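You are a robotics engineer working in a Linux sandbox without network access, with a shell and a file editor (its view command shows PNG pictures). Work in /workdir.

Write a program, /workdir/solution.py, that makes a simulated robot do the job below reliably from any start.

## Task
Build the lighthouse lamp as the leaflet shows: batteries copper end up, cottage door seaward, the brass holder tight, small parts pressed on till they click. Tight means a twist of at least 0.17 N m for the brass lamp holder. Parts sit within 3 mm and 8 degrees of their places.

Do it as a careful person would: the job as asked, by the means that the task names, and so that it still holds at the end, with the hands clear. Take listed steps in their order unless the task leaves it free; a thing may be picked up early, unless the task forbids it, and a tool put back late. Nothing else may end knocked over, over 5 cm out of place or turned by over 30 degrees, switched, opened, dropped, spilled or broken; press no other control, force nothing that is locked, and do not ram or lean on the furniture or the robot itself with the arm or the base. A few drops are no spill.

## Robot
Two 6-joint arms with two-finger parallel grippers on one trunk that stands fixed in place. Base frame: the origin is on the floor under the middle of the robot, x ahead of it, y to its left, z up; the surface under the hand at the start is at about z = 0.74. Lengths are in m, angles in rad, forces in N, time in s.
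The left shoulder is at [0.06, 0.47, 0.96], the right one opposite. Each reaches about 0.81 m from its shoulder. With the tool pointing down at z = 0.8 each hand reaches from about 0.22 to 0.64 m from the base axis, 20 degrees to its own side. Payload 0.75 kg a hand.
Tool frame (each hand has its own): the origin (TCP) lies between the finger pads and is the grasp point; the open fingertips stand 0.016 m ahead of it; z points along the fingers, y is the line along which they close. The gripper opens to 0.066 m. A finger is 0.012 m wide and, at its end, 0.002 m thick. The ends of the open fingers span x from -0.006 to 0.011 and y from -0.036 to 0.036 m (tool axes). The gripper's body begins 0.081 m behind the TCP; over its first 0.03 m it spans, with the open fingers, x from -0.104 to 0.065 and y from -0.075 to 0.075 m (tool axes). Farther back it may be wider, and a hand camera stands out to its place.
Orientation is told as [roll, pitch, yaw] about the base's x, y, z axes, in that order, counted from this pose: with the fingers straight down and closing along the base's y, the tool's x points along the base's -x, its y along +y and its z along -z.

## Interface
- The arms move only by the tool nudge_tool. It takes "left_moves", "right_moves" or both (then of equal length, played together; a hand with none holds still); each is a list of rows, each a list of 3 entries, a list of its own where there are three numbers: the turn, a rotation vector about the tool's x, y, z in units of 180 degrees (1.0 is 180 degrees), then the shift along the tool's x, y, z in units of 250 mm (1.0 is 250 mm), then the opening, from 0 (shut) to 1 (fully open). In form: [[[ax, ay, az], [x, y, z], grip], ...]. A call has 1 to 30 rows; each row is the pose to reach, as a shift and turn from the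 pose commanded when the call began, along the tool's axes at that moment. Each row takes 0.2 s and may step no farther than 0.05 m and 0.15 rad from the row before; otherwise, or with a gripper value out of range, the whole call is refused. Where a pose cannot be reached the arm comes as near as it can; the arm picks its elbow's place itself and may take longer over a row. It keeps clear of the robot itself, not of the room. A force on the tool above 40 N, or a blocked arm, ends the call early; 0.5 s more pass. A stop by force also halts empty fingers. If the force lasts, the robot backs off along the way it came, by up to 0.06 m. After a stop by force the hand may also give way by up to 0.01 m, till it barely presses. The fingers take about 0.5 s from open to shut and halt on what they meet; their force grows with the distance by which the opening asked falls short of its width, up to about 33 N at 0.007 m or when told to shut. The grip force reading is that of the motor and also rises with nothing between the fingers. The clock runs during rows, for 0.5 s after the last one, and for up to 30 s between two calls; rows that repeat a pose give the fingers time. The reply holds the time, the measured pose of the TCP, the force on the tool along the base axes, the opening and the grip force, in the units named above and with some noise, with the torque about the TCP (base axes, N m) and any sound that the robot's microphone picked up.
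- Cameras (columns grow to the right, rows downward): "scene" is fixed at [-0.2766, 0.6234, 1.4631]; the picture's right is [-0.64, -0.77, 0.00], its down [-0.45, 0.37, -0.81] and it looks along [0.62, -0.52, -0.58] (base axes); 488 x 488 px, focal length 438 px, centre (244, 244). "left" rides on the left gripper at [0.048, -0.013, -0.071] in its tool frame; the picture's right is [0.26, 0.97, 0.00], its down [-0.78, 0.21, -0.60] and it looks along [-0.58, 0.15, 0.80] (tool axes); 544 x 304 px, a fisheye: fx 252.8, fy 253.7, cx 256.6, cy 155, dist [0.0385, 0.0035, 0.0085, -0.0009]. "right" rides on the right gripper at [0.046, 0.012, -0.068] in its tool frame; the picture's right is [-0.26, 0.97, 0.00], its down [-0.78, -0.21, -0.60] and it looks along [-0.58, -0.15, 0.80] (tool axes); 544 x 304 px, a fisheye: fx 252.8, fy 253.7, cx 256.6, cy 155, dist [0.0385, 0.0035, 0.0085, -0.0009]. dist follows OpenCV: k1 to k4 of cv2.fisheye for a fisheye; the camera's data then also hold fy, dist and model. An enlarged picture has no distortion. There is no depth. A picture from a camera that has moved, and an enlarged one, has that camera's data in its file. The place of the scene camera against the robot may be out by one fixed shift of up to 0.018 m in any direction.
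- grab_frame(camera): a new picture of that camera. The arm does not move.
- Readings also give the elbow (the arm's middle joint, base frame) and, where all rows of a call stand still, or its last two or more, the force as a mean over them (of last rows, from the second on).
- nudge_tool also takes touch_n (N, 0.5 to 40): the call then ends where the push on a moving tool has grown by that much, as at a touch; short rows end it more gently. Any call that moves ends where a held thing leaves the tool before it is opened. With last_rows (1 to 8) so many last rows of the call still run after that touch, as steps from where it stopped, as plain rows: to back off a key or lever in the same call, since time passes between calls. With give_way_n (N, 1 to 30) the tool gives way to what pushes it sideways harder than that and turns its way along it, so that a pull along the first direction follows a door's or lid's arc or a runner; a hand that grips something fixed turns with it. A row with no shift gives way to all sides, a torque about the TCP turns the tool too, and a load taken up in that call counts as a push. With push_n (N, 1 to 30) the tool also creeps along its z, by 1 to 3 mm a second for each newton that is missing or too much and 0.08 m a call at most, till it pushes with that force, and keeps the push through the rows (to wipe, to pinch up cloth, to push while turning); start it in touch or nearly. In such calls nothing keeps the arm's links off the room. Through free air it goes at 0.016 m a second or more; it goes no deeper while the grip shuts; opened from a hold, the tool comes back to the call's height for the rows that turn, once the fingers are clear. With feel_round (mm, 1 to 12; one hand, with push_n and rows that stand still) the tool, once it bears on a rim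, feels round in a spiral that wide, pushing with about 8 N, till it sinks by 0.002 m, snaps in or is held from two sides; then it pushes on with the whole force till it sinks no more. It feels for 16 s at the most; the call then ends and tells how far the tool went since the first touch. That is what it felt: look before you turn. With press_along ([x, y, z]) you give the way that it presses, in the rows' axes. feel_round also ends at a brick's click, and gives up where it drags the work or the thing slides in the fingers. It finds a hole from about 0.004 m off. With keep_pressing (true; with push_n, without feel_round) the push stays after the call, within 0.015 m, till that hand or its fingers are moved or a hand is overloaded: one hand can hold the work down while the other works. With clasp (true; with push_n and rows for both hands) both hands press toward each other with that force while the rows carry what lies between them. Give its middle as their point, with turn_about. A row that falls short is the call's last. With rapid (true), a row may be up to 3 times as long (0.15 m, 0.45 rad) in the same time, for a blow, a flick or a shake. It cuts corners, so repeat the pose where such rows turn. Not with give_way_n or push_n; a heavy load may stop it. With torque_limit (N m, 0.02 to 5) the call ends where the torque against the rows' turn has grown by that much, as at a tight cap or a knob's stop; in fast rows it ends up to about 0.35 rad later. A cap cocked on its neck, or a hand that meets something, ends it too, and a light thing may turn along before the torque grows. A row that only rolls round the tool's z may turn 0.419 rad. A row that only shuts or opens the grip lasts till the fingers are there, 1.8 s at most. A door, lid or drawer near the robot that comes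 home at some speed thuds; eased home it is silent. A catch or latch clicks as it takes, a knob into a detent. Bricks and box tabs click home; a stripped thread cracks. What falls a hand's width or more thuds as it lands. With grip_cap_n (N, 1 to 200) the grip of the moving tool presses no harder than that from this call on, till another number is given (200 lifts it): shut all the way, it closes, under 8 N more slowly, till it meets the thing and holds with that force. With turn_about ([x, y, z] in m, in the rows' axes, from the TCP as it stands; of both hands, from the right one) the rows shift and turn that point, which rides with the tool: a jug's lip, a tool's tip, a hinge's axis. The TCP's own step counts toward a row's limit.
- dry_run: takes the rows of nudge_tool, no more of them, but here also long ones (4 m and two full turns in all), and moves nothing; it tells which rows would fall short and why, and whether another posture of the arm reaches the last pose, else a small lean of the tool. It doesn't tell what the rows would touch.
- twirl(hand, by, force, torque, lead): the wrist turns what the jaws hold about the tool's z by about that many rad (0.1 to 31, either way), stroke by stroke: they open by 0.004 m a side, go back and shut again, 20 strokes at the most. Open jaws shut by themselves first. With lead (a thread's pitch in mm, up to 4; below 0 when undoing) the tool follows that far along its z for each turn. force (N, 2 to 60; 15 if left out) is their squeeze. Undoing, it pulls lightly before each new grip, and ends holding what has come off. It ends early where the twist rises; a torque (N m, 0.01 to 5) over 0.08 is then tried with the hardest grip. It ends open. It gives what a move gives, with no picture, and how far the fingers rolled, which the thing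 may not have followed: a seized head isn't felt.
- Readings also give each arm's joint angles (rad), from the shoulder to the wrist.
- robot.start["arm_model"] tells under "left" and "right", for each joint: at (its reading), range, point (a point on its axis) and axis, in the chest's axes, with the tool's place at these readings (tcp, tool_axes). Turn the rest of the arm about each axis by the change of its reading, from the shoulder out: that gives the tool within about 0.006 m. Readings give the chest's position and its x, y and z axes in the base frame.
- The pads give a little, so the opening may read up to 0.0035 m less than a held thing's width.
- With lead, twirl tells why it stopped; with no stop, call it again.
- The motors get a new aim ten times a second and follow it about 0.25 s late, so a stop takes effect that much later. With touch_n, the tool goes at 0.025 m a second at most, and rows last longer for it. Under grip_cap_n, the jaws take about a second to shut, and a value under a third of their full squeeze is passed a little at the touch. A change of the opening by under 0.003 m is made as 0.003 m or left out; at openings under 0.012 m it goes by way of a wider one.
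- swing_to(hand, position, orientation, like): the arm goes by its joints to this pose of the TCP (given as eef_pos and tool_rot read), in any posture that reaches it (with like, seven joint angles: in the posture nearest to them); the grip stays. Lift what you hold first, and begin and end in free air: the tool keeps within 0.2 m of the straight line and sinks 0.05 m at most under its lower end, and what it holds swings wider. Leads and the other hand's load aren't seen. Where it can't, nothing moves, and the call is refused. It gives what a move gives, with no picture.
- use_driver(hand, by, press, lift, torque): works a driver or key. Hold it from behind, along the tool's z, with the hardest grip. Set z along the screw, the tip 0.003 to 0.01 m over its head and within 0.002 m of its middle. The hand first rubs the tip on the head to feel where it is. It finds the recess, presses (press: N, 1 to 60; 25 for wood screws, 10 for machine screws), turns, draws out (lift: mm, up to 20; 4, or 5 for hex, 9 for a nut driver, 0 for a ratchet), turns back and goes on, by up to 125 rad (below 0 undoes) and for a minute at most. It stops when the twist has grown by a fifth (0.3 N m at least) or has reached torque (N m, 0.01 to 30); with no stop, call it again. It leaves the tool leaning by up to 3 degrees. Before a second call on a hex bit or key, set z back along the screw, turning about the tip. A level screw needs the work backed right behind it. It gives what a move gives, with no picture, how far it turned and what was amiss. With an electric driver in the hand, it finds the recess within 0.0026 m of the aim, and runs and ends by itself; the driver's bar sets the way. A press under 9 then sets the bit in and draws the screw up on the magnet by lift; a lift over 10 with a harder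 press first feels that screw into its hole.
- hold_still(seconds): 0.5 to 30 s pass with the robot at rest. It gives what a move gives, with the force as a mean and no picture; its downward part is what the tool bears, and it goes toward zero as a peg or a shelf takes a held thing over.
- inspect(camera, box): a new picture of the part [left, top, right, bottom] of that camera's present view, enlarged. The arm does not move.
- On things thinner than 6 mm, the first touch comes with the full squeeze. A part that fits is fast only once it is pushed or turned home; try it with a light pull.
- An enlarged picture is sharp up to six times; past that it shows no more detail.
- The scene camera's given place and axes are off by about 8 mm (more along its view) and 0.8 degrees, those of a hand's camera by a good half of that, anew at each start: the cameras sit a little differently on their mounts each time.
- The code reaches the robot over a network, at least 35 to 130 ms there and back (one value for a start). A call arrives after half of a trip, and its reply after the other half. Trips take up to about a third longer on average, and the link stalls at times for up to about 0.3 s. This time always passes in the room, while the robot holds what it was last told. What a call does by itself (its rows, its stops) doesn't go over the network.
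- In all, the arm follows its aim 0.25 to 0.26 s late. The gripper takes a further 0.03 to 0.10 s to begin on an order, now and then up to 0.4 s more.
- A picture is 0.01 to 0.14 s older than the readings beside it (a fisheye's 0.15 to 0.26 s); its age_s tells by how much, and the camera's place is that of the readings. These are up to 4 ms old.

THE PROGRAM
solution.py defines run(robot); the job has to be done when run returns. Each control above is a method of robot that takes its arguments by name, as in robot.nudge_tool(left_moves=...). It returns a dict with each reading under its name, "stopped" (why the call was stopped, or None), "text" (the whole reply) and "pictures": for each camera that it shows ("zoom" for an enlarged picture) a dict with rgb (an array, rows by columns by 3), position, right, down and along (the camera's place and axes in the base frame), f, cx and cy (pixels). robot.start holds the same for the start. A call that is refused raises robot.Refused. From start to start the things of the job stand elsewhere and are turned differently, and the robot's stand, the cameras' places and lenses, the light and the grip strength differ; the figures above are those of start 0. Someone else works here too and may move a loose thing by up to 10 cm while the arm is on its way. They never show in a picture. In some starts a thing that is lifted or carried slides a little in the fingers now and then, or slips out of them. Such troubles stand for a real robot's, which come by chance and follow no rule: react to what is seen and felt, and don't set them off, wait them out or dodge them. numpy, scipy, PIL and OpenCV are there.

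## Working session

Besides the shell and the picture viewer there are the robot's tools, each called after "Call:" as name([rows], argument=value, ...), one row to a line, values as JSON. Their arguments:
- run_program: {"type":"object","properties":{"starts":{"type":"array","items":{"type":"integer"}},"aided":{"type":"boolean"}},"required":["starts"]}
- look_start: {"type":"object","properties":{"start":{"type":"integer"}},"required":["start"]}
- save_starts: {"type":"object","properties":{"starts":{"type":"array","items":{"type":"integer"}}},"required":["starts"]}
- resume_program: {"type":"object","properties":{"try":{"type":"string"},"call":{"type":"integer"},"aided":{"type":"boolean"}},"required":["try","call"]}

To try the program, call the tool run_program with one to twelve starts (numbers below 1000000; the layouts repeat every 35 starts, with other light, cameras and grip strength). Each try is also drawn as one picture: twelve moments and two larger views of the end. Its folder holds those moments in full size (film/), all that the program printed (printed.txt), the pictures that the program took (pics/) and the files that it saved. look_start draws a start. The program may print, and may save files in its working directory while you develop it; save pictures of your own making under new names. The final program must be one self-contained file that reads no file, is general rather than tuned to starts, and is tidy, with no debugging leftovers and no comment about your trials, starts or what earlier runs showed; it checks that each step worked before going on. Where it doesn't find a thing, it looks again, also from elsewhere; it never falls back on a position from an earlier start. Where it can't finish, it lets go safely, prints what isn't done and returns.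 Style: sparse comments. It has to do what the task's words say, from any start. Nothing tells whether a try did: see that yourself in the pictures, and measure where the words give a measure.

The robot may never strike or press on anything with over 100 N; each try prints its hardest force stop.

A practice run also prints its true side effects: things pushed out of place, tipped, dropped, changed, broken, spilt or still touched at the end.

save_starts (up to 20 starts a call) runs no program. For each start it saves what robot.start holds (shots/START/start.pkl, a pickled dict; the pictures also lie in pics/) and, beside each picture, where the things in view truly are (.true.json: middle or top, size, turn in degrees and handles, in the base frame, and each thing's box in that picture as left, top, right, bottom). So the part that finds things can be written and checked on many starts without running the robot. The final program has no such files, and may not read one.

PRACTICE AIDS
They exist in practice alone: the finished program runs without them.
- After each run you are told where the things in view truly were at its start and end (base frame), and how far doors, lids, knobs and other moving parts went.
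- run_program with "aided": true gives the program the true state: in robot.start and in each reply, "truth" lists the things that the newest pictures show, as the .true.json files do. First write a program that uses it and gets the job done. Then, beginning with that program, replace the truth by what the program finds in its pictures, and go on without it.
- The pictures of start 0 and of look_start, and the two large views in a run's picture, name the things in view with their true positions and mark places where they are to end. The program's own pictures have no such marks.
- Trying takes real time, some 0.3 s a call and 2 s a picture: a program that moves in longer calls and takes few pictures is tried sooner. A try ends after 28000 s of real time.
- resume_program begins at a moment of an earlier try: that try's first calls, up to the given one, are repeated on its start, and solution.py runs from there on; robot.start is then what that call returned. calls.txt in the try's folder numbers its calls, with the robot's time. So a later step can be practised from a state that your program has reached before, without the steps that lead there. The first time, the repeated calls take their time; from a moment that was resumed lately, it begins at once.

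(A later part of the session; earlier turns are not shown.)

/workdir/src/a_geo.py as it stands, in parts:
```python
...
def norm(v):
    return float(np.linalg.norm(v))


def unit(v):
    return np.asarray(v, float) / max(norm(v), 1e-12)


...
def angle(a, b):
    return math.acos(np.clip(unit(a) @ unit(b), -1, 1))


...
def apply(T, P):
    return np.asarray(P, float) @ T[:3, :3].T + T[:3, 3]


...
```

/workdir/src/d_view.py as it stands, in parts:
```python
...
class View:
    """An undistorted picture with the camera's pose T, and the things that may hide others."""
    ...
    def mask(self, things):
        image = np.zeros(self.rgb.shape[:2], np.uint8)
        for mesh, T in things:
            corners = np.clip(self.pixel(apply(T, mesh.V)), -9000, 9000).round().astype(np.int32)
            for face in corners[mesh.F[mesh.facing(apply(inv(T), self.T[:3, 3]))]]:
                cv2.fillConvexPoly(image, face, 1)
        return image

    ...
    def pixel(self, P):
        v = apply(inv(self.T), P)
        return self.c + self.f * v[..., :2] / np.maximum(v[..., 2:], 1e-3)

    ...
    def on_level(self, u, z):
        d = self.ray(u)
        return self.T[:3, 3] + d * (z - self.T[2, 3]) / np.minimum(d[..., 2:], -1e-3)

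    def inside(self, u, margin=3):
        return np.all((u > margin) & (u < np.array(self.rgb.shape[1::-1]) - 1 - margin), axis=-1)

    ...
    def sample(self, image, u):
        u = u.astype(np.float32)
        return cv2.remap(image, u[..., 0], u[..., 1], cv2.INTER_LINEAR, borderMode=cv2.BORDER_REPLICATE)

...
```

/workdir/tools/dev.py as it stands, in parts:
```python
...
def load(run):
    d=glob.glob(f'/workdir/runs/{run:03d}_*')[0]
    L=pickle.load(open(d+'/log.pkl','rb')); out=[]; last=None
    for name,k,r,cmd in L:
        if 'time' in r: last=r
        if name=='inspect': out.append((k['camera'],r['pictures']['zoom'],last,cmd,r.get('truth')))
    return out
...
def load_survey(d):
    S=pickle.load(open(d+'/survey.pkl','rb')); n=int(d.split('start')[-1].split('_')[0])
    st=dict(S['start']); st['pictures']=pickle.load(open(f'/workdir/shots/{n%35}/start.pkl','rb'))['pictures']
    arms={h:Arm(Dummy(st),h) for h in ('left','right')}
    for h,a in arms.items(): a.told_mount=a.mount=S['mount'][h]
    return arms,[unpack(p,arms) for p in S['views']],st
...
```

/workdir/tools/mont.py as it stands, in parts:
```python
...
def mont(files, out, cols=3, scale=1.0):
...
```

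```bash
cd /workdir/exp; cat > leaf1.py <<'E'
from cal1 import *
ims=[]
for s in (1,2,3,4,5,6,7,8):
    arms,V,st=load_survey(f'/workdir/runs/011_start{s}'); cal,B=pickle.load(open(f'/workdir/runs/011_start{s}/cal.pkl','rb'))
    for h,a in arms.items(): a.offsets,a.mount,a.wood=cal[h]
    xs=np.arange(.95,.05,-.003); ys=np.arange(.75,-.75,-.003); P=np.stack(np.broadcast_arrays(xs[:,None],ys[None],TABLE),-1); L=[]
    for v in V:
        v.arm.aim(v); u=v.pixel(P); free=1-cv2.dilate(v.mask(v.blockers),np.ones((7,7)))
        c=v.sample(v.rgb.astype(np.float32)/v.arm.wood.astype(np.float32)*np.float32([170,130,85]),u); c[~(v.inside(u)&(v.sample(free,u)>0))]=np.nan; L.append(c)
    ims.append(np.nan_to_num(np.nanmedian(L,0)).clip(0,255).astype(np.uint8)[...,::-1].copy())
mont(ims,'/workdir/v/g.png',4,.9)
out=[]
for s in range(35):
    st=pickle.load(open(f'/workdir/shots/{s}/start.pkl','rb')); v=View(st['pictures']['scene'])
    r,g,b=cv2.GaussianBlur(v.rgb,(0,0),1).astype(float).transpose(2,0,1)
    m=((g>r*1.02)&(g>b*1.3)&(g>40)); u=np.argwhere(m)[:,::-1]; P=v.on_level(u,.762); P=P[(P[:,0]>.3)&(P[:,0]<.68)&(abs(P[:,1])<.4)]
    out.append((s,*(np.percentile(P[:,:2],[3,97],axis=0).mean(0)-[.022,0]).round(2).tolist()) if len(P)>50 else (s,))
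print(out)
E
python3 leaf1.py 2>&1 | grep -v Warn
```

```text
  ims.append(np.nan_to_num(np.nanmedian(L,0)).clip(0,255).astype(np.uint8)[...,::-1].copy())
[(0, 0.4, -0.0), (1, 0.41, 0.15), (2, 0.45, -0.04), (3, 0.53, -0.01), (4, 0.44, 0.11), (5, 0.47, 0.07), (6, 0.5, 0.1), (7, 0.47, 0.15), (8, 0.47, 0.0), (9, 0.47, 0.14), (10, 0.5, -0.13), (11, 0.43, 0.0), (12, 0.51, 0.17), (13, 0.51, -0.15), (14, 0.42, 0.02), (15, 0.49, 0.05), (16, 0.48, 0.05), (17, 0.42, -0.04), (18, 0.45, 0.01), (19, 0.5, 0.0), (20, 0.46, 0.01), (21, 0.43, 0.12), (22, 0.51, 0.09), (23, 0.51, -0.1), (24, 0.42, 0.09), (25, 0.49, -0.06), (26, 0.51, 0.06), (27, 0.46, -0.13), (28, 0.44, 0.11), (29, 0.51, -0.04), (30, 0.47, -0.04), (31, 0.51, -0.0), (32, 0.46, -0.0), (33, 0.45, 0.04), (34, 0.5, 0.0)]
```

View /workdir/v/g.png

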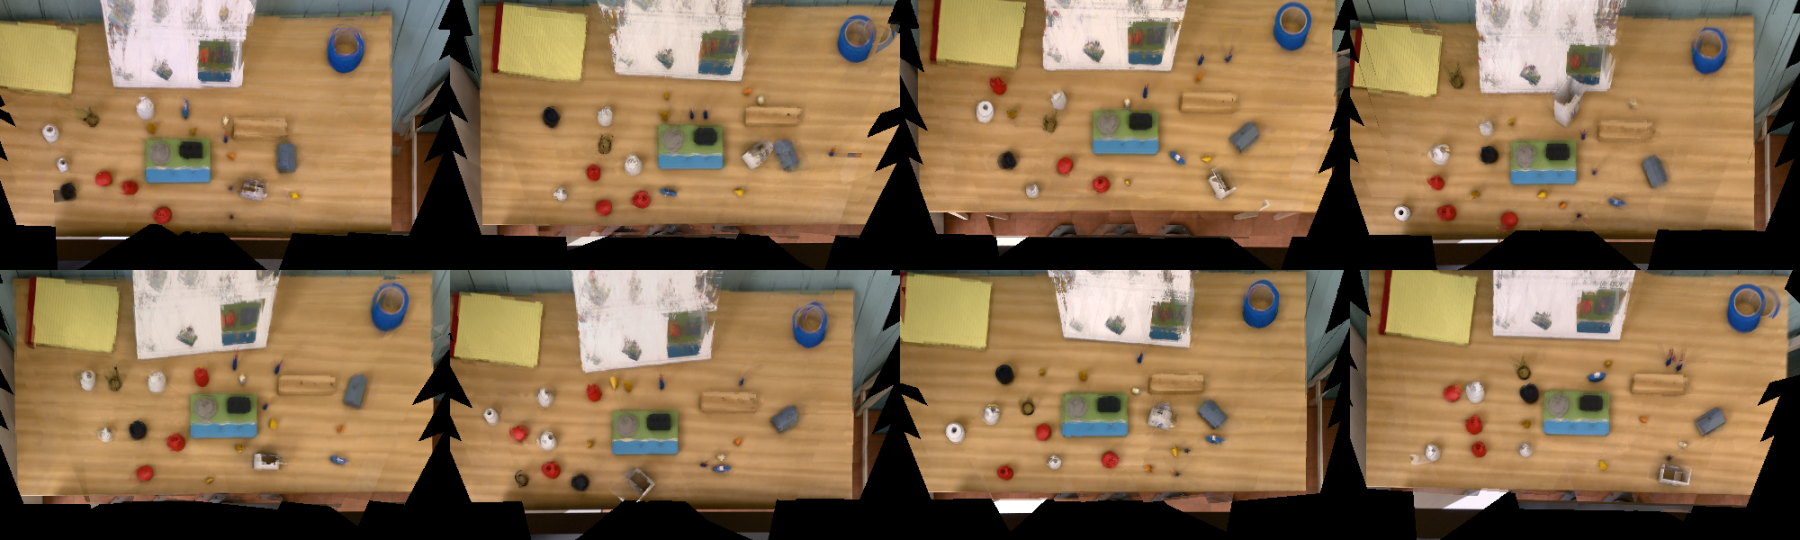

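```bash
cd /workdir/exp; cat > leaf2.py <<'E'
from cal1 import *
arms,V,st=load_survey('/workdir/runs/012_start5'); cal,B=pickle.load(open('/workdir/runs/011_start5/cal.pkl','rb'))
_,V2,_=load_survey('/workdir/runs/011_start5')
for v in V2: v.arm=arms[v.arm.hand]
for h,a in arms.items(): a.offsets,a.mount,a.wood=cal[h]
V+=V2
for v in V: v.arm.aim(v); v.free=1-cv2.dilate(v.mask(v.blockers),np.ones((7,7))); v.g=cv2.GaussianBlur(v.rgb.mean(2).astype(np.float32)/np.float32(v.arm.wood.mean()),(0,0),1)
def stack(P):
    L=[]
    for v in V:
        u=v.pixel(P); c=v.sample(v.g,u); c[~(v.inside(u)&(v.sample(v.free,u)>0)&(apply(inv(v.T),P)[...,2]>.02))]=np.nan; L.append(c)
    return np.array(L)
ims=[]
for y0,y1 in ((-.1,-.06),(.03,.08),(.16,.2),(-.3,-.25)):
    xs=np.arange(0,.95,.002); zs=np.arange(1.1,.66,-.002); acc=[]
    for y in np.linspace(y0,y1,5):
        L=stack(np.stack(np.broadcast_arrays(xs[None],y,zs[:,None]),-1)); acc.append(np.dstack([np.nanmean(L<.5,0)*0+np.nanmean(np.where(np.isnan(L),np.nan,L<.55),0),np.nanmean(np.where(np.isnan(L),np.nan,L>1.35),0),np.nanstd(L,0)*0]))
    im=(np.nan_to_num(np.nanmean(acc,0))**3*255).astype(np.uint8); im[::25,::5]=128; im[::5,::25]=128; ims.append(im)
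mont(ims,'/workdir/v/g.png',2,1.7)
E
python3 leaf2.py 2>&1 | grep -v -i "Warn\|nan"
```

```text
(no output)
```

View /workdir/v/g.png

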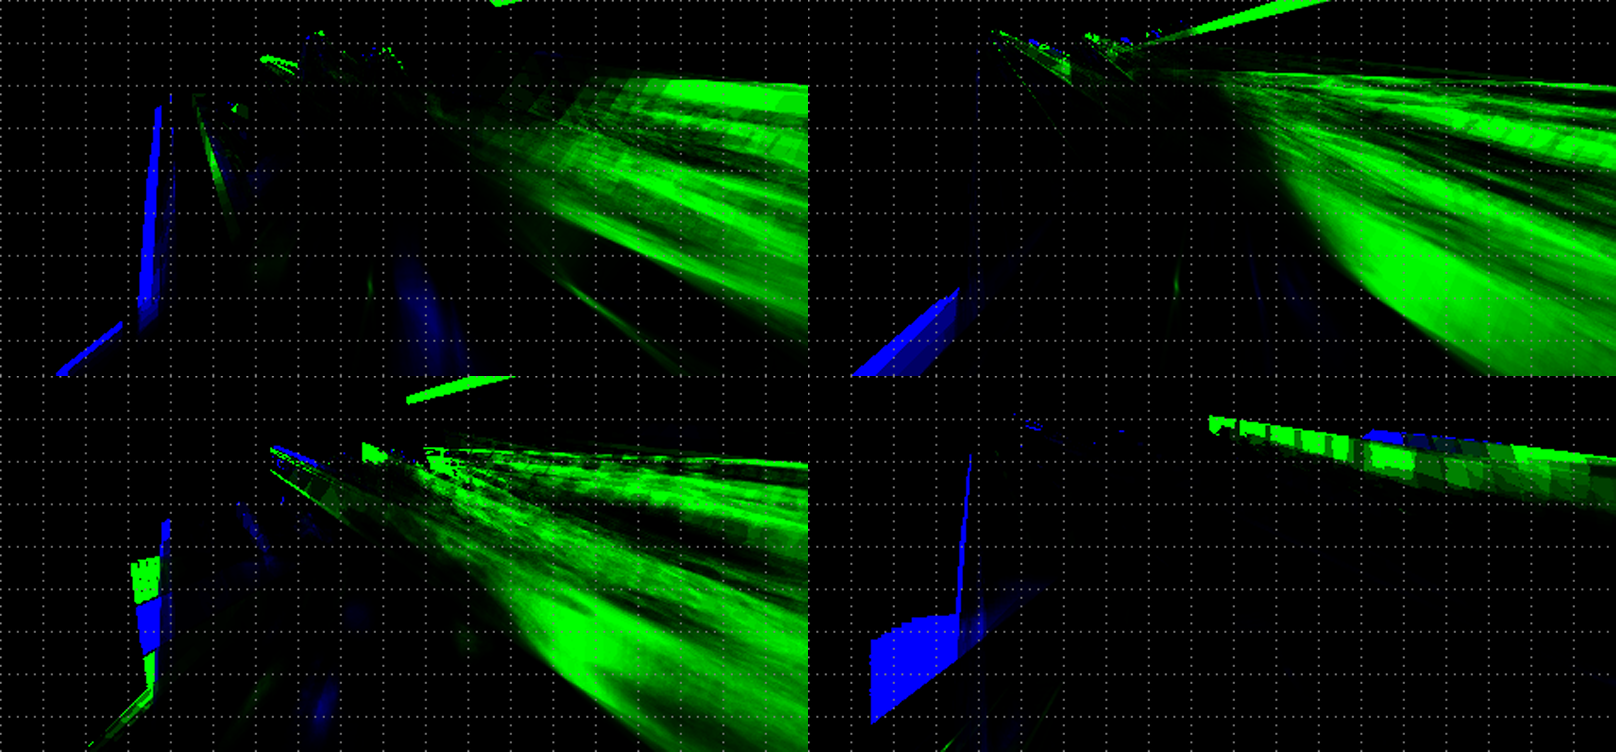

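```bash
cd /workdir/exp; cat > leaf3.py <<'E'
from cal1 import *
arms,V,st=load_survey('/workdir/runs/012_start5'); cal,B=pickle.load(open('/workdir/runs/011_start5/cal.pkl','rb'))
for h,a in arms.items(): a.offsets,a.mount,a.wood=cal[h]
v=[v for v in V if v.tag=='leaf'][0]; v.arm.aim(v)
A,Bc=(v.on_level(np.array(u)/1.6,TABLE+.002) for u in ((99,216),(734,178))); n=unit(Bc-A); r=v.ray(np.array((171,615))/1.6); e=v.T[:3,3]
C=e+r*((A-e)@n)/(r@n); print(A,Bc,norm(A-Bc),C,norm(C-A),math.degrees(angle(C-A,UP)))
E
python3 leaf3.py
```

```text
[ 0.6874 -0.1324  0.742 ] [0.6535 0.2879 0.742 ] 0.4216768943469865 [ 0.8366 -0.1204  1.006 ] 0.303459483981227 29.558051233352543
```

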